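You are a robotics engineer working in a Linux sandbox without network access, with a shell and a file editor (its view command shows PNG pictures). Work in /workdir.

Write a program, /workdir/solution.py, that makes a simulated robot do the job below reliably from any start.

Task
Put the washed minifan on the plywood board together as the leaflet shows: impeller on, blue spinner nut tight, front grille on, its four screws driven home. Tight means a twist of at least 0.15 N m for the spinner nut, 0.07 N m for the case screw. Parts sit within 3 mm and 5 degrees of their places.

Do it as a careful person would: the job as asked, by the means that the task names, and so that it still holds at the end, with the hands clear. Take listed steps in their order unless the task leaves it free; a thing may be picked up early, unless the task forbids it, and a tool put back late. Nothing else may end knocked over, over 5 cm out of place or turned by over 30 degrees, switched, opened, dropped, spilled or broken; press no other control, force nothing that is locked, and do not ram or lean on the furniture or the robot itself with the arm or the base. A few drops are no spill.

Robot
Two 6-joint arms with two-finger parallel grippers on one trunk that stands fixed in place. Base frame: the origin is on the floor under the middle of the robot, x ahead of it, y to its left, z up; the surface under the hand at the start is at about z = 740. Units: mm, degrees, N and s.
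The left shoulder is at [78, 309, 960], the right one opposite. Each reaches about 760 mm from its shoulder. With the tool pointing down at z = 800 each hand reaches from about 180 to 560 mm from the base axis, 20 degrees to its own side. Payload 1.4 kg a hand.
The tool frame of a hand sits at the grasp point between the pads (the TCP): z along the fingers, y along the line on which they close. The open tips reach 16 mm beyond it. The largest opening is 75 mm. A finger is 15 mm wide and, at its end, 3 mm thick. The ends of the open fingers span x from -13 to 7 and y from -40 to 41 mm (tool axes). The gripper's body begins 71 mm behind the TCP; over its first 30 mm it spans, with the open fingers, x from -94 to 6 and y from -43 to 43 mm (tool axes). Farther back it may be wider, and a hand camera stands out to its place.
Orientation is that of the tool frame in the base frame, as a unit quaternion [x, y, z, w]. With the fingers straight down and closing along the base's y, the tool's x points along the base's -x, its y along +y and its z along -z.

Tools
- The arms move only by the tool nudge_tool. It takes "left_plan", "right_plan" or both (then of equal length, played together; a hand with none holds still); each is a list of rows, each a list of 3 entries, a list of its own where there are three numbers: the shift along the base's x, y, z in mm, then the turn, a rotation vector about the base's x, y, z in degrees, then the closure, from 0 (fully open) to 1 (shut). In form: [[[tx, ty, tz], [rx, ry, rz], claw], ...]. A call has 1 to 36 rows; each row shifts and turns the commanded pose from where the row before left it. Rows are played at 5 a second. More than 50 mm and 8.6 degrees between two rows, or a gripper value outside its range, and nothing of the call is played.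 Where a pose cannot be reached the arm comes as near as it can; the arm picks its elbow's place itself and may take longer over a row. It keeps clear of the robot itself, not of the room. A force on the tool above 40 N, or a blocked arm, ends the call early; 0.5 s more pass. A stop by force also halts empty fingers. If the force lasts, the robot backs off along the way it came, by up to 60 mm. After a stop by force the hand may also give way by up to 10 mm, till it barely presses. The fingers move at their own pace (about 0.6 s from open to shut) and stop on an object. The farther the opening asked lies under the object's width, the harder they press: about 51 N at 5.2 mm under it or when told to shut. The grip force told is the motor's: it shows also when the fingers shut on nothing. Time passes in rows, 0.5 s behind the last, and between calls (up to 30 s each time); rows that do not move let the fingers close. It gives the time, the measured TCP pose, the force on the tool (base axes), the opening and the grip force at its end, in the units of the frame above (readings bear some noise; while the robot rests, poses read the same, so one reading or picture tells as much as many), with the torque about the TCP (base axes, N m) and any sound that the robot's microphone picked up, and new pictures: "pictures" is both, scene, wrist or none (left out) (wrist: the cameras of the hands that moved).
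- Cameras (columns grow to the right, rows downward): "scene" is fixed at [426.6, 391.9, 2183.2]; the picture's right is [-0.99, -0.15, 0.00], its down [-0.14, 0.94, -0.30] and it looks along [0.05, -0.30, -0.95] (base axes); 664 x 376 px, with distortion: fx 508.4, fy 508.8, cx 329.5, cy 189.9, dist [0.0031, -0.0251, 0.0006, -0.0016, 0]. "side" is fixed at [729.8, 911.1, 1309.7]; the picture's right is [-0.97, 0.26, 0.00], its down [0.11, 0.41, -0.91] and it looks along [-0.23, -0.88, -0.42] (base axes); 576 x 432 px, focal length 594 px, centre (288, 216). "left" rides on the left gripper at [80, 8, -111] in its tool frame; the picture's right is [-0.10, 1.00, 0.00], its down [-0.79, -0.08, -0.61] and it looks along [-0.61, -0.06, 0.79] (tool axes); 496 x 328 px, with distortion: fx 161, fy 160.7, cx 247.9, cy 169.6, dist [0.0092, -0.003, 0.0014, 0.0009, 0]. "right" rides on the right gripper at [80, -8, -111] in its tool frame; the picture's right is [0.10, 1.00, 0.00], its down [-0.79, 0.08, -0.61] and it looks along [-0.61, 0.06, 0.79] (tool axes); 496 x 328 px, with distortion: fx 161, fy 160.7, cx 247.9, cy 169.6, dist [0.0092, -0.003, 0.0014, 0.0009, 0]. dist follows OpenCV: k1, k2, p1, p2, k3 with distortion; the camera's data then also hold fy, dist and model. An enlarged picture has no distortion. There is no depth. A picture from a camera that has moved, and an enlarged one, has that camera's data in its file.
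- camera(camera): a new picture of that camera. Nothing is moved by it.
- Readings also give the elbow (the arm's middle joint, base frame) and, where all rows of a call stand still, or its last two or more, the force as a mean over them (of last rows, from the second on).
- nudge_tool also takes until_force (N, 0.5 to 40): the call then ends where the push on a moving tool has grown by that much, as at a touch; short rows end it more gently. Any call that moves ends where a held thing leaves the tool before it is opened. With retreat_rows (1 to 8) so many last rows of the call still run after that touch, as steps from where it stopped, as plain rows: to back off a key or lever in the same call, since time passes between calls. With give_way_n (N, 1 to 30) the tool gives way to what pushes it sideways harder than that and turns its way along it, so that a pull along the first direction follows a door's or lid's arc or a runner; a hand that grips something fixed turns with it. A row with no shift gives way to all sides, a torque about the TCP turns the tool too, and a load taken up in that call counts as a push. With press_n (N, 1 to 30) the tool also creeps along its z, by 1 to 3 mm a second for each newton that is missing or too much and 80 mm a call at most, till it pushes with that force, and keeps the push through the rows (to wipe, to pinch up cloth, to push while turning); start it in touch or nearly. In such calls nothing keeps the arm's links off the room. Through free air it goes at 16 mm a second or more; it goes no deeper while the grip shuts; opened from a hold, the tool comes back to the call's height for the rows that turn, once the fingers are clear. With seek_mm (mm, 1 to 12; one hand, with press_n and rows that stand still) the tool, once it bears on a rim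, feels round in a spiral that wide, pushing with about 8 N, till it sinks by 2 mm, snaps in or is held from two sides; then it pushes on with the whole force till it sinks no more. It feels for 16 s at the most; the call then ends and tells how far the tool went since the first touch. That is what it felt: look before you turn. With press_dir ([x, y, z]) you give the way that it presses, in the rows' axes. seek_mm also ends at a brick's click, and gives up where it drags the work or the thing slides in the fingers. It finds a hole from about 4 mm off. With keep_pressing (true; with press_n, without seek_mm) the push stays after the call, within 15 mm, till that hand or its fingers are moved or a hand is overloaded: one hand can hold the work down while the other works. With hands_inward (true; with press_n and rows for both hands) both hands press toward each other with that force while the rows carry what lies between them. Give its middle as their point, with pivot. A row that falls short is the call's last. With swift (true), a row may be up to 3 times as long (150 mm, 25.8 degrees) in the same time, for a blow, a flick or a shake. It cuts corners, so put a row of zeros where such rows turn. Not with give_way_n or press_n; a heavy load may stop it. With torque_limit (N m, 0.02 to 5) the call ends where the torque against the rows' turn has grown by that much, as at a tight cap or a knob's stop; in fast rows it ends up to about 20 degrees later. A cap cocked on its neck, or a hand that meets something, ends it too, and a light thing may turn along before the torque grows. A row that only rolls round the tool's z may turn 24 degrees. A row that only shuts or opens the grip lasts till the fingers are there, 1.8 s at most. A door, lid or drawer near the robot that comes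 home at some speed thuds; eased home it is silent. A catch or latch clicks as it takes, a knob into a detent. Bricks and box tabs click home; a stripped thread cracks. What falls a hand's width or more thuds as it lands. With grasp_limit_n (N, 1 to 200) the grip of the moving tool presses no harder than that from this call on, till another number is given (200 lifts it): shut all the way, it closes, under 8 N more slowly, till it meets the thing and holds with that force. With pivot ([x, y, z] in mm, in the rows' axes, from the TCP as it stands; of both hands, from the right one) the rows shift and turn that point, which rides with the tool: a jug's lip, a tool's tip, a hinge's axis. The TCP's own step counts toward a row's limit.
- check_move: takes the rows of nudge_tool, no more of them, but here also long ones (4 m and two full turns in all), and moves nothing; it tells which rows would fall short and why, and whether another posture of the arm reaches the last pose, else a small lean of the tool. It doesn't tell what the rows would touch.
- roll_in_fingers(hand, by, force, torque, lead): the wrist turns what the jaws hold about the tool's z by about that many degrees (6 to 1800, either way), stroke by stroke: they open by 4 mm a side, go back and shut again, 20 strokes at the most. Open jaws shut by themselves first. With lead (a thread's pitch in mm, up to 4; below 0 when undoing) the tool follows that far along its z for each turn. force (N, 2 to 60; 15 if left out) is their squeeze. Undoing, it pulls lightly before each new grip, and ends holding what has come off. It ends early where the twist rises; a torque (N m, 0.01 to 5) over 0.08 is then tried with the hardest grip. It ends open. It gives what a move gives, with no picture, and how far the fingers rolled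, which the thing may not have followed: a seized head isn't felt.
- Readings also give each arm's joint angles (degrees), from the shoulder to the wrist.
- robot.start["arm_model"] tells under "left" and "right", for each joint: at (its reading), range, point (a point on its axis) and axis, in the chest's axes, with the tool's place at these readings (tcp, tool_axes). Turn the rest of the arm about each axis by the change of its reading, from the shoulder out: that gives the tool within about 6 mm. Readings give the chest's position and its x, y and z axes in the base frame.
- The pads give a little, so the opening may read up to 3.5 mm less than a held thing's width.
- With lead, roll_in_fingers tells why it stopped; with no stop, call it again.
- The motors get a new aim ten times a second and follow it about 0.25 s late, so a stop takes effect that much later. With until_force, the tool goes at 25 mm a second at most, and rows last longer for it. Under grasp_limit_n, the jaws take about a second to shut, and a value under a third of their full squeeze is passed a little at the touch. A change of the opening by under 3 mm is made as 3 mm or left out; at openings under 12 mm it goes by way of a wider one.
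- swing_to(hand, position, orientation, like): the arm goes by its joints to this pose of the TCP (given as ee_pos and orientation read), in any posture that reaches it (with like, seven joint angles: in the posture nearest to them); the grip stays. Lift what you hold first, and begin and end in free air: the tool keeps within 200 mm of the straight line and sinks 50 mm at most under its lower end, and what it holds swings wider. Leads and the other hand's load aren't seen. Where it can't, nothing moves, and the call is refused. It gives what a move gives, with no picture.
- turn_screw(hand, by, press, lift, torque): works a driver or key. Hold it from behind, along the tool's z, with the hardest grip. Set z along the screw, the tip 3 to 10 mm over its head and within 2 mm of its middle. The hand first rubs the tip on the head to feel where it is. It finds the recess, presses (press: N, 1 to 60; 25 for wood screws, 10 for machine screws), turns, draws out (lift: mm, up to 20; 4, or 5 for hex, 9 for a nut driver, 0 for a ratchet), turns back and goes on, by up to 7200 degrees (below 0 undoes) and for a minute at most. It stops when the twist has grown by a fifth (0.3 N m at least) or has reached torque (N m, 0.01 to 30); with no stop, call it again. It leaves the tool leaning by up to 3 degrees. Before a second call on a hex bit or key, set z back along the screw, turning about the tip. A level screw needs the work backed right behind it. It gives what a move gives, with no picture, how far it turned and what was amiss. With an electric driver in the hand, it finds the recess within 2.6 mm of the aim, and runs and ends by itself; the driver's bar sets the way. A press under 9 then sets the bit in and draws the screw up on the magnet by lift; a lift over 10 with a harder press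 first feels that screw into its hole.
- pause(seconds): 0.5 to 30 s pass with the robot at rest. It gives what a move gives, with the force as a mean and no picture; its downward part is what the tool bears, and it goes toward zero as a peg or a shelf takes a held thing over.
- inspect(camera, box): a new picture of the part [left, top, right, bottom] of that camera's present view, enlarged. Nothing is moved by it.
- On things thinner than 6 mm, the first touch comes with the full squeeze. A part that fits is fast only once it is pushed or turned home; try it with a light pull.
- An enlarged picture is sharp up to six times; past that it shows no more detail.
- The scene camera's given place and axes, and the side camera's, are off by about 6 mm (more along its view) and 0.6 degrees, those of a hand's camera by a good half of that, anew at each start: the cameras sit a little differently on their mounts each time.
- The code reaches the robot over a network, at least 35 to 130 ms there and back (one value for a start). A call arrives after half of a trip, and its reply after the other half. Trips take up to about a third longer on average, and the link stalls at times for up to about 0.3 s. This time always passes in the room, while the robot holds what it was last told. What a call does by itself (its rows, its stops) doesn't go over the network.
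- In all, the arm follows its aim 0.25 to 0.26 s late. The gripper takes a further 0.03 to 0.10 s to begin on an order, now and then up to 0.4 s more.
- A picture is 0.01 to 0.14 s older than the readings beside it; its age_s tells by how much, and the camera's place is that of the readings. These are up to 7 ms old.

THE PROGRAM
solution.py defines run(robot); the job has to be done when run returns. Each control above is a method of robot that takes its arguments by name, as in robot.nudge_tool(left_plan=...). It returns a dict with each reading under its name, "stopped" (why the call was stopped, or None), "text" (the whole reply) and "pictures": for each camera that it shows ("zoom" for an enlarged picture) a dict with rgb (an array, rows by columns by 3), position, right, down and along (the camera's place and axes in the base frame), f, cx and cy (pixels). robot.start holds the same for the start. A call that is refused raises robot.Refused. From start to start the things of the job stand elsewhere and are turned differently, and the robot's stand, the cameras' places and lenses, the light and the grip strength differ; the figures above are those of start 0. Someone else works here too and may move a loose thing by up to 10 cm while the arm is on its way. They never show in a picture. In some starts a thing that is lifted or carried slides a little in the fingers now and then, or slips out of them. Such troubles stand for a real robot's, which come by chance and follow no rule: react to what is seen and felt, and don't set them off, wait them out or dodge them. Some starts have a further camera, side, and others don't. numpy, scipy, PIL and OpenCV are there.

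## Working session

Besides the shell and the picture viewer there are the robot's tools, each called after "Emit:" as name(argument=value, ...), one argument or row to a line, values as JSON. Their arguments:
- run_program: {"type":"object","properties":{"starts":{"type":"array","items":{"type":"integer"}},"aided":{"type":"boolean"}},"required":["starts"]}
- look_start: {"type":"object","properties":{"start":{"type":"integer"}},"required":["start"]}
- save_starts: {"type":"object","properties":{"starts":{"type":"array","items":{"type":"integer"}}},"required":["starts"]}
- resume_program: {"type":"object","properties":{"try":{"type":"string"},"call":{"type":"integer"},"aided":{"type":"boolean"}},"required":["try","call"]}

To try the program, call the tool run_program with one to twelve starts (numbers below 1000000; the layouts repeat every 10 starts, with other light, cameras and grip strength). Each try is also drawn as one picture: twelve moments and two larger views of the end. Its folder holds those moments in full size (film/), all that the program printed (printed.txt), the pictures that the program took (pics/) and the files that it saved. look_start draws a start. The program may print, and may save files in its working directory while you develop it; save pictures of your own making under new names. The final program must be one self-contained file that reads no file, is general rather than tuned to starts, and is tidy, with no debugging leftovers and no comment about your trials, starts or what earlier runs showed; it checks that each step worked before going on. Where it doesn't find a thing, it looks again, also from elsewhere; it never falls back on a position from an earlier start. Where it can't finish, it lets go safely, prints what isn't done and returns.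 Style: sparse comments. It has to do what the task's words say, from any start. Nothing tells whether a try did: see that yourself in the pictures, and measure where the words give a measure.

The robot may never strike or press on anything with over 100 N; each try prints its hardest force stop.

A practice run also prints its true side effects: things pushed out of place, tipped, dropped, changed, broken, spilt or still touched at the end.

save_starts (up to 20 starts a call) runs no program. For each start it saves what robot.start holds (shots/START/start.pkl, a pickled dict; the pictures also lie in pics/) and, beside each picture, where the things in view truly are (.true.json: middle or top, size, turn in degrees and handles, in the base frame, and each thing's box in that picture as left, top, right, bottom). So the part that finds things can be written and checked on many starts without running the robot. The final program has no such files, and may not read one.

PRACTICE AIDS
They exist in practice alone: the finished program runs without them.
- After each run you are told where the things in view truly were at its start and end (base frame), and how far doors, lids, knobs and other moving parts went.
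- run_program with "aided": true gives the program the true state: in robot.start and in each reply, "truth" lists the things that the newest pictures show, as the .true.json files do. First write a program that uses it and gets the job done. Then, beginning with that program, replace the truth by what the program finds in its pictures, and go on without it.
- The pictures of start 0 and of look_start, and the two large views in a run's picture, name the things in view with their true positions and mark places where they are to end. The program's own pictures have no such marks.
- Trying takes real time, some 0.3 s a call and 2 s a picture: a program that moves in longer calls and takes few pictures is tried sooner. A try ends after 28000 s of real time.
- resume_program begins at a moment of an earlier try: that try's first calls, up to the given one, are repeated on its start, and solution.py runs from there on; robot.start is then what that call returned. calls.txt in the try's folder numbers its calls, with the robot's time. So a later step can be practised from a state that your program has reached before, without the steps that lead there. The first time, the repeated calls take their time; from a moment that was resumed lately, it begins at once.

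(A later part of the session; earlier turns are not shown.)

```bash
cd /workdir && ls && ls src dev runs | head -100 && cat src/a_geom.py src/b_vision.py
```

```text
__pycache__
dev
pics
runs
shots
solution.py
src
start0
v
dev:
e1.py
e10.py
e11.py
e2.py
e3.py
e4.py
e5.py
e6.py
e7.py
e8.py
e9.py
hooks.py
kin.py
lg.py
lib0.py
meas.py
mk.sh
mont.py
pv.py
rs.sh
t1.py
t10.py
t11.py
t12.py
t13.py
t2.py
t3.py
t4.py
t5.py
t6.py
t7.py
t8.py
t9.py
vz.py

runs:
002_start4
002_start7
003_start0
004_start0
005_start0
006_start2
007_start0
007_start13
007_start4
007_start7
008_start0
008_start13
008_start2
008_start3
008_start4
008_start7
009_start0
009_start2
009_start3
009_start4
010_start7
011_start13
011_start2
012_start2
013_start2
014_start0
014_start2
014_start4
014_start9
015_start2
015_start4
016_start2
016_start4

src:
a_geom.py
b_vision.py
c_parts.py
d_arm.py
e_board.py
f_loose.py
import cv2
import numpy as np
from scipy.spatial.transform import Rotation

# Units: mm, degrees, N. A pose is a 4 x 4 matrix.
X, Y, Z = np.eye(3)


def norm(v):
    return float(np.linalg.norm(v))


def unit(v):
    return np.asarray(v, float) / np.linalg.norm(v, axis=-1, keepdims=True)


def rot(v):
    return cv2.Rodrigues(np.radians(np.asarray(v, float)))[0]


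def rotvec(R):
    return np.degrees(Rotation.from_matrix(R[:3, :3]).as_rotvec())


def pose(p=(0, 0, 0), R=np.eye(3)):
    T = np.eye(4)
    T[:3, :3], T[:3, 3] = R, p
    return T


def shift(x=0, y=0, z=0):
    return pose((x, y, z))


def spin(angle):
    return pose(R=rot(Z * angle))


def inv(T):
    return np.linalg.inv(T)


def at(T, points):
    return np.asarray(points, float) @ T[:3, :3].T + T[:3, 3]


def stepped(T, x):
    return T @ pose(x[:3], rot(x[3:]))


def offset(A, B):
    """The shift and turn, in the axes of A, that lead from A to B."""
    D = inv(A) @ B
    return np.r_[D[:3, 3], rotvec(D)]


def heading(v):
    return float(np.degrees(np.arctan2(v[1], v[0])))


def between(a, b):
    return float(np.degrees(np.arccos(np.clip(unit(a) @ unit(b), -1, 1))))


def wrap(angle, period=360):
    return (angle + period / 2) % period - period / 2


def slopes(function, n, step=0.01):
    """The Jacobian of a function of n numbers, at zero."""
    zero = function(np.zeros(n))
    return np.stack([(function(step * e) - zero) / step for e in np.eye(n)], -1)


def spread(*deviations):
    """A pose's covariance from deviations along and about its axes: two numbers, or six."""
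    return np.diag(np.repeat(deviations, 6 // len(deviations)) ** 2.0)


def leaning(yaw, lean):
    """Tool axes with level jaws, the fingers leaning from straight down toward yaw."""
    return rot(Z * yaw) @ rot(-Y * lean) @ np.diag([-1.0, 1, -1])


# ---------------------------------------------------------------- pictures

TONES = {
    "light": lambda r, g, b: r + g + b + 40,
    "dark": lambda r, g, b: -(r + g + b + 40),
    "yellow": lambda r, g, b: np.maximum(np.minimum(r, g) - b, 0) + 15,
    "blue": lambda r, g, b: np.maximum(b - r + 20, 0) + 25,
    "orange": lambda r, g, b: np.maximum(r - 1.2 * g, 0) + 15,
    "white": lambda r, g, b: 100 * (b + 10) / (r + 10),
}


class Shot:
    """An undistorted picture with its camera's pose."""

    def __init__(self, picture, camera=None):
        self.rgb = np.asarray(picture["rgb"], np.float32)
        self.f, self.centre = picture["f"], np.array([picture["cx"], picture["cy"]])
        if camera is None:
            axes = np.column_stack([picture[k] for k in ("right", "down", "along")])
            camera = pose(picture["position"], Rotation.from_matrix(axes).as_matrix())
        self.camera = camera
        self.free = np.ones(self.rgb.shape[:2], np.uint8)
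        self.cache = {}

    def local(self, points):
        return (points - self.camera[:3, 3]) @ self.camera[:3, :3]

    def pixel(self, points):
        q = self.local(points)
        return self.centre + self.f * q[..., :2] / np.maximum(q[..., 2:], 1)

    def ray(self, pixel):
        d = (np.asarray(pixel, float) - self.centre) / self.f
        return np.concatenate([d, np.ones_like(d[..., :1])], -1) @ self.camera[:3, :3].T

    def on_plane(self, pixel, frame, z):
        """Where the pixel's ray meets the height z of frame, in that frame."""
        eye, d = at(inv(frame), self.camera[:3, 3]), self.ray(pixel) @ frame[:3, :3]
        return eye + d * (z - eye[2]) / d[..., 2:]

    def hide(self, points):
        hull = cv2.convexHull(np.clip(self.pixel(points), -3000, 3000).astype(np.int32))
        cv2.fillConvexPoly(self.free, hull, 0)

    def sees(self, pixel):
        u, v = np.round(pixel[..., 0]).astype(int), np.round(pixel[..., 1]).astype(int)
        h, w = self.free.shape
        return (u > 2) & (u < w - 3) & (v > 2) & (v < h - 3) & (self.free[v.clip(0, h - 1), u.clip(0, w - 1)] > 0)

    def tone(self, name, blur=0.7):
        """A grey picture in which one kind of surface stands out."""
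        if (name, blur) not in self.cache:
            self.cache[name, blur] = cv2.GaussianBlur(TONES[name](*np.moveaxis(self.rgb, 2, 0)), (0, 0), blur)
        return self.cache[name, blur]


class Ground:
    """A shot redrawn from straight above, at one height of a frame, 2 mm to a cell."""

    def __init__(self, shot, frame, z, half_x, half_y):
        x, y = np.meshgrid(np.arange(-half_x, half_x, 2.0), np.arange(-half_y, half_y, 2.0))
        self.points = np.dstack([x, y, np.full_like(x, z)])
        pixel = shot.pixel(at(frame, self.points))
        self.seen = shot.sees(pixel)
        self.r, self.g, self.b = np.moveaxis(sample(shot.rgb, pixel), 2, 0) + 1

    def yellow(self):
        return self.seen & (self.b < 0.45 * self.g) & (self.g > 0.72 * self.r) & (self.g > 50)

    def pale(self):
        """Less coloured than the wood round it."""
        return self.seen & (self.b / self.r > 1.22 * np.percentile((self.b / self.r)[self.seen], 45))

    def white(self):
        return self.pale() & (self.b < 1.25 * self.r) & (self.b > 0.8 * np.median(self.b[self.seen]))

    def black(self):
        return self.pale() & (self.r < 0.6 * np.median(self.r[self.seen]))

    def blue(self):
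        return self.seen & (self.b > 1.6 * self.r) & (self.b > 1.1 * self.g)

    def blobs(self, mask, area, bridge):
        """The middle and the heading of each patch of about this area, the likeliest first."""
        mask = cv2.morphologyEx(mask.astype(np.uint8), cv2.MORPH_OPEN, np.ones((2, 2), np.uint8))
        mask = cv2.morphologyEx(mask, cv2.MORPH_CLOSE, np.ones((bridge // 2 | 1,) * 2, np.uint8))
        _, labels, stats, _ = cv2.connectedComponentsWithStats(mask)
        misfit = abs(np.log(4 * stats[:, 4] / area))
        for k in (k for k in np.argsort(misfit) if k and misfit[k] < 0.9):
            points = self.points[labels == k]
            yield points.mean(0), heading(np.linalg.eigh(np.cov(points[:, :2].T))[1][:, 1])

    def peaks(self, mask, radius, count):
        """The places round which the mask is densest, each with the share of the disc that it fills."""
        disc = cv2.getStructuringElement(cv2.MORPH_ELLIPSE, (int(radius) | 1,) * 2).astype(np.float32)
        share = cv2.filter2D(mask.astype(np.float32), -1, disc / disc.sum(), borderType=cv2.BORDER_CONSTANT)
        for _ in range(count):
            best = np.unravel_index(share.argmax(), share.shape)
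            yield self.points[best], float(share[best])
            share[np.linalg.norm(self.points - self.points[best], axis=2) < 1.4 * radius] = 0


def sample(image, pixel):
    pixel = np.asarray(pixel, np.float32)
    flat = pixel.reshape(-1, pixel.shape[-2], 2)
    out = cv2.remap(image, flat[..., 0], flat[..., 1], cv2.INTER_LINEAR, borderMode=cv2.BORDER_REPLICATE)
    return out.reshape(pixel.shape[:-1] + image.shape[2:])


class Outline:
    """Points on a thing's edges. At each, its tone falls toward the direction out."""

    def __init__(self, eye):
        self.eye, self.parts = eye, []

    def add(self, points, along, out, tone, signed=True, weight=1.0, keep=None):
        shown = slice(None) if keep is None else keep(points)
        points, along, out = (np.broadcast_to(a, points.shape)[shown] for a in (points, along, out))
        n = len(points)
        self.parts.append((points, along, out, np.full(n, tone, "U8"), np.full(n, signed), np.full(n, weight)))

    def ring(self, centre, radius, n, tone, side=0, hole=False, slope=0.0, **how):
        """side: 1 for the half that faces the eye, -1 for the other half."""
        a = (np.arange(n) + 0.5) * 2 * np.pi / n
        out = np.c_[np.cos(a), np.sin(a), 0 * a]
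        points = np.asarray(centre, float) + radius * out
        shown = side * np.einsum("ij,ij->i", self.eye - points, out + slope * Z) >= 0
        self.add(points[shown], np.cross(Z, out[shown]), out[shown] * (-1 if hole else 1), tone, **how)

    def line(self, a, b, n, out, tone, **how):
        self.add(np.linspace(a, b, n), unit(np.subtract(b, a)), np.asarray(out, float), tone, **how)

    def flanks(self, centre, radius, z0, z1, n, tone, upper=None, **how):
        """The two side lines of an upright cylinder, or of a cone with another upper radius."""
        centre = np.array([centre[0], centre[1], 0.0])
        toward = (self.eye - centre) * (1, 1, 0)
        if norm(toward) > 1.2 * radius:
            for sign in (1, -1):
                out = rot(Z * sign * np.degrees(np.arccos(radius / norm(toward)))) @ unit(toward)
                self.line(centre + radius * out + z0 * Z, centre + (upper or radius) * out + z1 * Z, n, out, tone, **how)

    def band(self, z, radius, n, tone, out, **how):
        """The line between two colours round an upright cylinder, as far as it faces the eye."""
        a = np.radians(heading(self.eye) + np.linspace(-55, 55, n // 2))
        radial = np.c_[np.cos(a), np.sin(a), 0 * a]
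        self.add(radius * radial + z * Z, np.cross(Z, radial), out, tone, **how)


def in_sight(eye, points, centre, radius, z0, z1, inner=0.0):
    """Whether the lines from the eye to the points pass clear of an upright cylinder or tube."""
    heights = np.linspace(z0, z1, 6)[:, None]
    t = (heights - points[:, 2]) / (eye[2] - points[:, 2])
    r = np.linalg.norm(points[:, :2] + t[..., None] * (eye - points)[:, :2] - centre[:2], axis=2)
    return ~((t > 1e-4) & (r < radius) & (r >= inner)).any(0)


class Edges:
    """An outline as one shot shows it with the thing at a given pose."""

    def __init__(self, shot, model, T, margin=0):
        outline = Outline(at(inv(T), shot.camera[:3, 3]))
        model(outline)
        points, along, out, tone, signed, weight = (np.concatenate(a) for a in zip(*outline.parts))
        pixel = shot.pixel(at(T, points))
        tangent = shot.pixel(at(T, points + 0.1 * along)) - pixel + 1e-9
        normal = unit(tangent[:, ::-1] * (1, -1))
        normal *= np.sign(((shot.pixel(at(T, points + 0.1 * out)) - pixel) * normal).sum(1) + 1e-12)[:, None]
        size = np.array(shot.free.shape[::-1])
        shown = (abs(pixel - size / 2) < size / 2 + margin).all(1) if margin else shot.sees(pixel)
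        self.points, self.pixel, self.normal = points[shown], pixel[shown], normal[shown]
        self.tone, self.signed, self.weight = tone[shown], signed[shown], weight[shown]

    def fall(self, shot, pixel, span, blur):
        """How much the tone falls across each edge at pixel[edge, candidate]: as it is, and as a share of it."""
        inside, outside = np.ones((2,) + pixel.shape[:2], np.float32)
        for name in set(self.tone):
            k = self.tone == name
            image, step = shot.tone(name, blur), self.normal[k, None] * span
            inside[k], outside[k] = sample(image, pixel[k] - step), sample(image, pixel[k] + step)
        fall = np.where(self.signed[:, None], inside - outside, abs(inside - outside)) * shot.sees(pixel)
        return fall, 2 * fall / abs(inside + outside)

    def nearest(self, shot, reach):
        """The offset of the best edge along each normal, whether there is one, and its contrast."""
        s = np.arange(-reach - 1, reach + 1.01, 0.5)
        g, contrast = self.fall(shot, self.pixel[:, None] + self.normal[:, None] * s[:, None], 1.0, 0.7)
        peak = (g[:, 1:-1] >= g[:, :-2]) & (g[:, 1:-1] > g[:, 2:]) & (contrast[:, 1:-1] > 0.03)
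        merit = peak * np.tanh(contrast[:, 1:-1] / 0.25) * np.exp(-(s[1:-1] / reach) ** 2)
        k, i = merit.argmax(1) + 1, np.arange(len(g))
        a, b, c = g[i, k - 1], g[i, k], g[i, k + 1]
        return s[k] + 0.25 * (a - c) / np.minimum(a - 2 * b + c, -1e-6), merit.max(1) > 0, contrast[i, k]


class Fit:
    """The pose of an outline in a shot, from a guess and its covariance. score is the share of edges found."""

    def __init__(self, shot, model, guess, doubt, tries=4):
        self.shot, self.model, self.guess, self.doubt = shot, model, guess, doubt
        self.pose, self.score, self.merit, self.count = guess, 0.0, -np.inf, 0
        self.information = np.zeros((6, 6))
        for start in self.starts(tries):
            self.refine(start)

    def starts(self, tries):
        """Draws poses from the covariance and slides each over the picture."""
        shot, found = self.shot, []
        first = Edges(shot, self.model, self.guess, 40)
        if len(first.points) < 8:
            return []
        middle = first.points.mean(0)
        slope = slopes(lambda x: shot.pixel(at(stepped(self.guess, x), middle)), 6)
        scatter = slope @ self.doubt @ slope.T + 0.5 * np.eye(2)
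        gain = self.doubt @ slope.T @ np.linalg.inv(scatter)
        reach = 3 * np.sqrt(scatter.diagonal().max())
        blur = float(np.clip(np.ceil(reach / 20), 1, 3))
        line = np.arange(-min(reach // blur, 45), min(reach // blur, 45) + 1) * blur
        grid = np.stack(np.meshgrid(line, line), -1).reshape(-1, 2)
        far = (grid @ np.linalg.inv(scatter) * grid).sum(1)
        grid, far = grid[far < 10], far[far < 10]
        draws = np.random.default_rng(0).multivariate_normal(np.zeros(6), self.doubt, tries)
        draws[0] = 0
        for x in draws - draws @ slope.T @ gain.T:
            edges = Edges(shot, self.model, stepped(self.guess, x), 40)
            if len(edges.points) < 8:
                continue
            contrast = edges.fall(shot, edges.pixel[:, None] + grid, blur, blur)[1]
            merit = edges.weight @ np.tanh(contrast / 0.25) * np.exp(-far / 40)
            for _ in range(2):
                best = merit.argmax()
                found.append((merit[best], stepped(self.guess, x + gain @ grid[best])))
                merit[np.linalg.norm(grid - grid[best], axis=1) < 3 * blur] = -1e9
        return [self.guess] + [T for _, T in sorted(found, key=lambda item: -item[0])[:2 + tries // 3]]

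    def refine(self, T):
        shot, prior = self.shot, np.linalg.inv(self.doubt)
        for reach in (7, 6, 4.5, 3.5, 2.5, 2, 1.5):
            edges = Edges(shot, self.model, T)
            if len(edges.points) < 8:
                return
            away, found, contrast = edges.nearest(shot, reach)
            slope = slopes(lambda x: (shot.pixel(at(stepped(T, x), edges.points)) * edges.normal).sum(1), 6)
            x, noise = np.zeros(6), max(reach / 4, 0.5)
            before, link = offset(self.guess, T), slopes(lambda x: offset(self.guess, stepped(T, x)), 6)
            for _ in range(4):
                w = found * edges.weight / (1 + ((away - slope @ x) / noise) ** 2) / noise ** 2 / 3
                information = slope.T @ (w[:, None] * slope)
                x = np.linalg.solve(information + link.T @ prior @ link, slope.T @ (w * away) - link.T @ prior @ before)
            T = stepped(T, x)
        close = found * np.exp(-((away - slope @ x) / 1.2) ** 2) * edges.weight
        merit = close @ np.tanh(abs(contrast) / 0.15) - 0.5 * before @ prior @ before
        if merit > self.merit:
            self.pose, self.merit, self.information = T, merit, information
            self.score, self.count = close.sum() / edges.weight.sum(), len(close)
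```

```bash
cd /workdir && cat src/c_parts.py src/d_arm.py
```

```text
# ---------------------------------------------------------------- the parts
# Each part's frame has z up and its origin on the axis.

HOLES = 76.1 * np.array([[-1, 1, 0], [1, 1, 0], [1, -1, 0], [-1, -1, 0]])
HOLDERS = np.array([[174, -126, -70], [220, -126, -70], [174, -76, -70], [220, -76, -70.0]])
TABLE, BOARD, RIM_HEIGHT = 740.0, 14.0, 87.0
EAR = 7.0


def posts(o):
    """The board's posts and the bosses in them, in the cage's frame."""
    clear = lambda p: in_sight(o.eye, p, 0 * Z, 100, -60, 12)
    for hole in HOLES:
        o.flanks(hole, 16, -30, -80, 8, "dark", keep=clear)
        o.ring(hole - 85 * Z, 16, 16, "dark", side=1, keep=clear, weight=0.5)


def cage(o):
    """Origin at the height of the rim's top."""
    off_bosses = lambda p: np.linalg.norm(p[:, None, :2] - HOLES[:, :2], axis=2).min(1) > 18
    outside = lambda p: (np.hypot(p[:, 0], p[:, 1]) > 99) & in_sight(o.eye, p, 0 * Z, 93, -60, 0)
    o.ring((0, 0, 0), 80, 90, "yellow", side=1, hole=True)
    o.ring((0, 0, 0), 80, 90, "light", side=-1, hole=True)
    o.ring((0, 0, 0), 92, 100, "yellow", side=-1, keep=off_bosses)
    o.ring((0, 0, 0), 92, 100, "light", side=1, keep=off_bosses)
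    o.ring((0, 0, -8), 91, 60, "yellow", side=1, keep=off_bosses, weight=0.5)
    o.ring((0, 0, -8), 80, 50, "yellow", side=-1, hole=True, weight=0.5)
    for hole in HOLES:
        o.ring(hole - 0.6 * Z, 2.2, 8, "light", hole=True)
        o.ring(hole - 1.5 * Z, 12, 20, "yellow", side=-1, keep=outside)
        o.ring(hole - 1.5 * Z, 12, 20, "light", side=1, keep=outside, weight=0.5)
        o.flanks(hole, 12, -4, -14, 3, "yellow", keep=outside)
    posts(o)


def holders(o):
    """The pegs in which the screws stand, in the cage's frame."""
    for top in HOLDERS:
        o.flanks(top, 9, top[2] - 2, top[2] - 14, 6, "dark")
        o.ring(top - 16 * Z, 9, 20, "dark", side=1)
        o.ring(top, 9, 20, "dark", side=-1, keep=lambda p: in_sight(o.eye, p, top, 5.5, top[2] + 5, top[2] + 12))


def grille(o):
    """Origin in the face that rests on the cage's rim."""
    clear = lambda p: in_sight(o.eye, p, 0 * Z, 98, 5, 16) & (np.hypot(p[:, 0], p[:, 1]) > 101)
    past_knob = lambda p: in_sight(o.eye, p, 0 * Z, 23, 18, 35)
    o.ring((0, 0, 17), 79.8, 90, "yellow", hole=True, keep=past_knob)
    o.ring((0, 0, 17), 94, 90, "yellow", keep=past_knob, signed=False, weight=0.5)
    o.ring((0, 0, 12), 99, 90, "yellow", side=1, slope=1, keep=past_knob, signed=False, weight=0.5)
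    o.ring((0, 0, 34.3), 17, 24, "yellow", hole=True)
    o.ring((0, 0, 34.3), 4.7, 10, "blue")
    for hole in HOLES:
        o.ring(hole + EAR * Z, 2.9, 10, "yellow", hole=True, keep=clear)
        o.ring(hole + 5 * Z, 26, 36, "yellow", side=1, slope=1, keep=clear, signed=False)


def impeller(o):
    """Origin under the hub."""
    o.ring((0, 0, 30), 4.3, 24, "light", hole=True, weight=2)
    o.ring((0, 0, 28.5), 16, 40, "light", side=1, signed=False)
    o.ring((0, 0, 28.5), 16, 40, "light", side=-1, signed=False, weight=0.5)
    o.flanks(0 * Z, 16, 17, 27, 8, "light", signed=False, weight=0.5)


def nut(o):
    """Origin under the nut."""
    o.ring((0, 0, 19), 12, 36, "blue", side=-1, slope=-2)
    o.ring((0, 0, 19), 12, 36, "light", side=1, signed=False, weight=0.5)
    o.flanks(0 * Z, 13.8, 1, 14, 10, "blue")
    o.ring((0, 0, 0), 13.7, 36, "blue", side=1)


def screwdriver(o):
    """Origin in the tip, z toward the handle."""
    for z0, r0, z1, r1, tone in ((4, 2.9, 13, 3, "dark"), (106, 13, 123, 13, "orange"), (128, 13.5, 148, 16.2, "dark"),
                                 (152, 16.5, 186, 16.5, "dark")):
        o.flanks(0 * Z, r0, z0, z1, 8, tone, upper=r1)
    o.flanks(0 * Z, 3, 16, 98, 20, "light", signed=False, weight=0.5)
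    for z, radius, n, tone, out in ((14, 3, 8, "dark", Z), (125, 13, 24, "orange", Z), (189.5, 16.3, 24, "orange", -Z)):
        o.band(z, radius, n, tone, out)


# A finger's edges as the hand's camera sees them: x, distance from the pad's plane, z (tool axes).
FINGER_BACK = np.array([[6, 3.15, 13], [6, 6, -3], [6, 7.4, -11], [6, 11.7, -22], [6, 18.75, -38]])
FINGER_FACE = np.array([[-4.6, -0.1, 15], [-18.2, 0.2, 2], [-26.7, 0.7, -8], [-38, 1.5, -20], [-53.8, 3, -34]])


def open_fingers(o):
    for sign in (1, -1):
        place = lambda p: (np.asarray(p) + (0, 37.5, 0)) * (1, sign, 1)
        for edge, out in ((FINGER_BACK, sign * Y), (FINGER_FACE, -sign * Y)):
            for a, b in zip(edge, edge[1:]):
                o.line(place(a + 0.1 * (b - a)), place(b + 0.1 * (a - b)), 8, out, "dark")
        o.line(place((3, -0.1, 15)), place((-3.7, -0.1, 15)), 6, -sign * Y, "dark")
        o.line(place((6, 1.1, 15.5)), place((6, 1.9, 15.5)), 4, Z, "dark")


def gripper_hulls(gap):
    """Convex pieces that cover the gripper, in tool axes."""
    tip = [[8, -1, 17], [8, 4, 17], [-6, -1, 17], [8, 9, -11], [8, -1, -11], [-31, -0.5, -11]]
    root = [[8, 9, -11], [8, -1, -11], [-31, -0.5, -11], [8, 30, -58], [8, 30, -72], [8, -1, -72], [-80, 2, -58]]
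    body = [[x, y, z] for x in (-96, 14) for y in (-62, 62) for z in (-64, -110)]
    return [(np.array(piece) + (0, gap / 2, 0)) * (1, sign, 1) for piece in (tip, root) for sign in (1, -1)] + [np.array(body)]


# ---------------------------------------------------------------- the arms
# Joints: turn, shoulder, elbow, wrist pitch, wrist side, roll.

SHOULDER, UPPER_ARM, FOREARM, WRIST, ELBOW_KINK = 20.0, 264.0, 252.2, 74.0, 13.76
WRIST_TO_TCP = np.array([44, 0, 166.3])
LOWEST = np.array([-148, -88, 2, -88, -88, -118])
HIGHEST = np.array([148, 118, 175, 88, 88, 118])
OPEN, FINGER_CORNER = 75.0, np.array([6, 0, 15.5])
HAND_HULL = np.array([[x, y, z] for x, z, half in ((101, -119, 22), (88, -105, 22), (40, -120, 12), (6, -70, 50), (-105, -58, 50))
                      for y in (-half, 0, half)])


class Failed(Exception):
    pass


def forward(base, q):
    turn = rot(Z * q[0])
    upper, fore, wrist = (turn @ rot(Y * a) for a in (q[1], q[1] + q[2] - ELBOW_KINK, q[1] + q[2] + q[3]))
    R = wrist @ rot(-X * q[4]) @ rot(Z * q[5])
    links = SHOULDER * turn[:, 0] + UPPER_ARM * upper[:, 2] + FOREARM * fore[:, 2] + WRIST * wrist[:, 2]
    return pose(base + links + R @ WRIST_TO_TCP, R)


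def inverse(base, T):
    w = at(T, -WRIST_TO_TCP) - base
    turn = heading(w)
    w, R = w @ rot(Z * turn), rot(-Z * turn) @ T[:3, :3]
    pitch = heading((R[2, 2], R[0, 2])) % 360
    side = np.degrees(np.arcsin(R[1, 2]))
    r, _, h = w - WRIST * rot(Y * pitch)[:, 2] - SHOULDER * X
    bend = np.arccos(np.clip((r * r + h * h - UPPER_ARM ** 2 - FOREARM ** 2) / (2 * UPPER_ARM * FOREARM), -1, 1))
    shoulder = heading((h, r)) - heading((UPPER_ARM + FOREARM * np.cos(bend), FOREARM * np.sin(bend)))
    elbow = np.degrees(bend) + ELBOW_KINK
    roll = heading(rot(X * side) @ rot(-Y * pitch) @ R[:, 0])
    return np.array([turn, shoulder, elbow, pitch - shoulder - elbow, side, roll])


class Hand:
    """An arm with its gripper and camera.

    The joints' readings are off by some degrees. Each sight of the cage refines these offsets and the
    board's pose (the cage's frame, x toward the screwdriver), and all poses here are corrected by them.
    """

    def __init__(self, robot, side):
        self.robot, self.side = robot, side
        start = robot.start
        self.base = np.add(start["chest position"], start["arm_model"][side]["point"][0] * (X + Y))
        self.bias, self.board, self.claw = np.zeros(6), shift(z=TABLE + BOARD + RIM_HEIGHT), 0.0
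        self.doubt = np.diag(np.array([1.5, 1.5, 1.5, 4, 3, 4, 300, 300, 10, 0.2, 0.2, 90]) ** 2)
        self.take(start)
        self.aim = self.reading
        self.wide = Shot(start["pictures"][side])
        self.mount = inv(self.reading) @ self.wide.camera

    def take(self, reply):
        self.reply = reply
        R = Rotation.from_quat(reply[self.side + "_orientation"]).as_matrix()
        self.reading = pose(reply[self.side + "_ee_pos"], R)
        self.joints = inverse(self.base, self.reading)
        self.gap = reply[self.side + "_finger_gap"]
        self.force = np.array(reply[self.side + "_ft_force"])

    @property
    def pose(self):
        return forward(self.base, self.joints + self.bias)

    def room(self, T):
        """The degrees that the nearest joint has left at this pose; a straight elbow counts as a limit."""
        q = inverse(self.base, T) - self.bias
        stretch = min(q[2], q[2] + self.bias[2]) - ELBOW_KINK - 8
        return min((q - LOWEST).min(), (HIGHEST - q).min(), stretch)

    def toward(self, point):
        return heading(np.asarray(point) - self.base)

    def rows(self, goals, pace):
        rows, last = [], self.aim
        for goal in goals:
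            aim = forward(self.base, inverse(self.base, goal) - self.bias)
            way, turn = aim[:3, 3] - last[:3, 3], rotvec(aim @ inv(last))
            n = int(max(np.ceil(norm(way) / pace[0]), np.ceil(norm(turn) / pace[1]), 1))
            rows, last = rows + n * [[(way / n).tolist(), (turn / n).tolist(), self.claw]], aim
        return rows, last

    def move(self, *goals, gap=None, pace=(30, 8), rest=0, **how):
        """Goes through the poses in straight lines. Returns why it was stopped, or None."""
        self.claw = self.claw if gap is None else 1 - gap / OPEN
        rows, self.aim = self.rows(goals, pace)
        rows += rest * [[[0, 0, 0], [0, 0, 0], self.claw]]
        for first in range(0, len(rows), 36):
            self.take(self.robot.nudge_tool(**{self.side + "_plan": rows[first:first + 36]}, **how))
            stopped = self.reply["stopped"] or ("out of reach" if "out of reach" in self.reply["text"] else None)
            if stopped:
                self.aim = self.reading
                return stopped
        return None

    def settle(self, goal, point=0 * Z, within=0.4):
        """Brings a point of the hand to its place in free air, although the joints lag."""
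        for _ in range(7):
            if norm(at(self.pose, point) - at(goal, point)) < within and norm(offset(self.pose, goal)[3:]) < 0.5:
                break
            self.aim = self.reading
            self.move(goal, pace=(10, 4))

    def can(self, *goals):
        """Whether the arm can go through the poses without meeting its limits or the trunk."""
        if min(map(self.room, goals)) < 2:
            return False
        rows, _ = self.rows(self.route(goals[0], 80)[:-1] + list(goals), (500, 120))
        return "fall short" not in self.robot.check_move(**{self.side + "_plan": rows[:36]})["text"]

    def clear(self, T):
        """Whether the gripper's body and the camera stay off the board and the fan at this pose."""
        p = at(inv(self.board) @ T, HAND_HULL)
        return (p[:, 2] > np.where(np.hypot(p[:, 0], p[:, 1]) < 135, 24, 10 - RIM_HEIGHT)).all()

    def shot(self, point=None, radius=0.0):
        """A picture of a ball round the point, or of the whole view, with the gripper masked."""
        self.wide.camera = self.pose @ self.mount
        size = np.array(self.wide.free.shape[::-1])
        middle, half = size / 2, size / 2
        if point is not None:
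            depth = max(self.wide.local(point)[2], 30)
            half = size * np.clip(self.wide.f * radius * norm(self.wide.local(point)) / depth ** 2 / size[1], 1 / 12, 0.5)
            middle = np.clip(self.wide.pixel(point), half, size - half)
        box = [int(round(a)) for a in np.r_[middle - half, middle + half]]
        shot = Shot(self.robot.inspect(camera=self.side, box=box)["pictures"]["zoom"], self.wide.camera)
        for hull in gripper_hulls(self.gap):
            shot.hide(at(self.pose, hull))
        return shot

    def viewpoint(self, point, distance, lean=0, aside=0):
        """A pose in reach, near this lean, from which the camera sees the point clear of the fingers."""
        for more in sorted(range(-40, 61, 5), key=abs):
            R = leaning(self.toward(point) + aside, lean + more)
            T = pose(point - R @ (self.mount[:3, 3] + distance * rot(-Y * 16)[:, 2]), R)
            if self.clear(T) and self.can(T):
                return T
        return None

    def raised(self, T, height):
        """T at no less than this height over the cage's rim, drawn in and leant as far as the reach asks."""
        T = shift(z=max(self.board[2, 3] + height - T[2, 3], 0)) @ T
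        for _ in range(15):
            if inverse(self.base, T)[2] < ELBOW_KINK + 15:
                T = pose(10 * unit((self.base - T[:3, 3]) * (X + Y))) @ T
        return forward(self.base, np.clip(inverse(self.base, T) - self.bias, LOWEST + 2, HIGHEST - 2) + self.bias)

    def route(self, goal, height):
        a, b = (inverse(self.base, self.raised(T, height)) for T in (self.pose, goal))
        steps = np.linspace(a, b, int(abs(b - a).max() / 15) + 2)
        return [self.raised(forward(self.base, q), height) for q in steps] + [goal]

    def travel(self, goal, height=80, gap=None):
        """Up, across and down to the goal, through free air."""
        for more in (0, 60, 120):
            self.aim = self.reading
            stopped = self.move(*self.route(goal, height + more), gap=gap, rest=1)
            if not stopped:
                return self.settle(goal, within=5)
            self.move(shift(40, 0, 20) @ self.pose)
        raise Failed(f"the {self.side} arm was stopped on its way: {stopped}")

    def relax(self):
        """Takes the load off the joints by aiming where they are."""
        self.move(self.pose)

    def park(self, height=170):
        yaw = np.sign(self.base[1]) * 30
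        self.travel(pose((self.base + 280 * rot(Z * yaw)[:, 0]) * (X + Y) + (self.board[2, 3] + height) * Z, leaning(yaw, 0)))

    def seen_with(self, x, T):
        """Where T on the board would show if the offsets and the board's pose were off by x."""
        true = forward(self.base, self.joints + self.bias + x[:6])
        return self.pose @ inv(true) @ stepped(self.board, x[6:]) @ inv(self.board) @ T

    def doubt_of(self, T):
        slope = slopes(lambda x: offset(T, self.seen_with(x, T)), 12)
        return slope @ self.doubt @ slope.T + spread(1.5, 0.3)

    def learn(self, seen, information):
        """Takes in a sight of the board's frame."""
        noise = np.linalg.inv(information + 1e-4 * np.eye(6)) + spread(0.8, 0.15)
        misfit = lambda x: offset(seen, self.seen_with(x, self.board))
        x = np.zeros(12)
        for _ in range(3):
            slope = slopes(lambda dx: misfit(x + dx), 12)
            gain = self.doubt @ slope.T @ np.linalg.inv(slope @ self.doubt @ slope.T + noise)
            x = gain @ (slope @ x - misfit(x))
        self.bias, self.board = self.bias + x[:6], stepped(self.board, x[6:])
        self.doubt = self.doubt - gain @ slope @ self.doubt + np.diag(6 * [0.03 ** 2] + 6 * [0])
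        self.doubt = (self.doubt + self.doubt.T) / 2

    def expect_board(self, board, shifted, turned):
        """Forgets where on the table the board lies, but for this guess."""
        self.board = board
        for k, deviation in ((6, shifted), (7, shifted), (11, turned)):
            self.doubt[k], self.doubt[:, k] = 0, 0
            self.doubt[k, k] = deviation ** 2

    def find_camera(self):
        """Corrects the camera's place on the hand by the open fingers, seen against a light ground."""
        fit = Fit(self.bare_shot(), open_fingers, self.pose, spread(3, 0.3), 8)
        if fit.score > 0.75:
            self.mount = inv(fit.pose) @ self.pose @ self.mount
        return fit.score > 0.75

    def bare_shot(self):
        shot = self.shot(at(self.pose, (0, 0, 0)), 38)
        shot.free[:] = 1
        return shot
```

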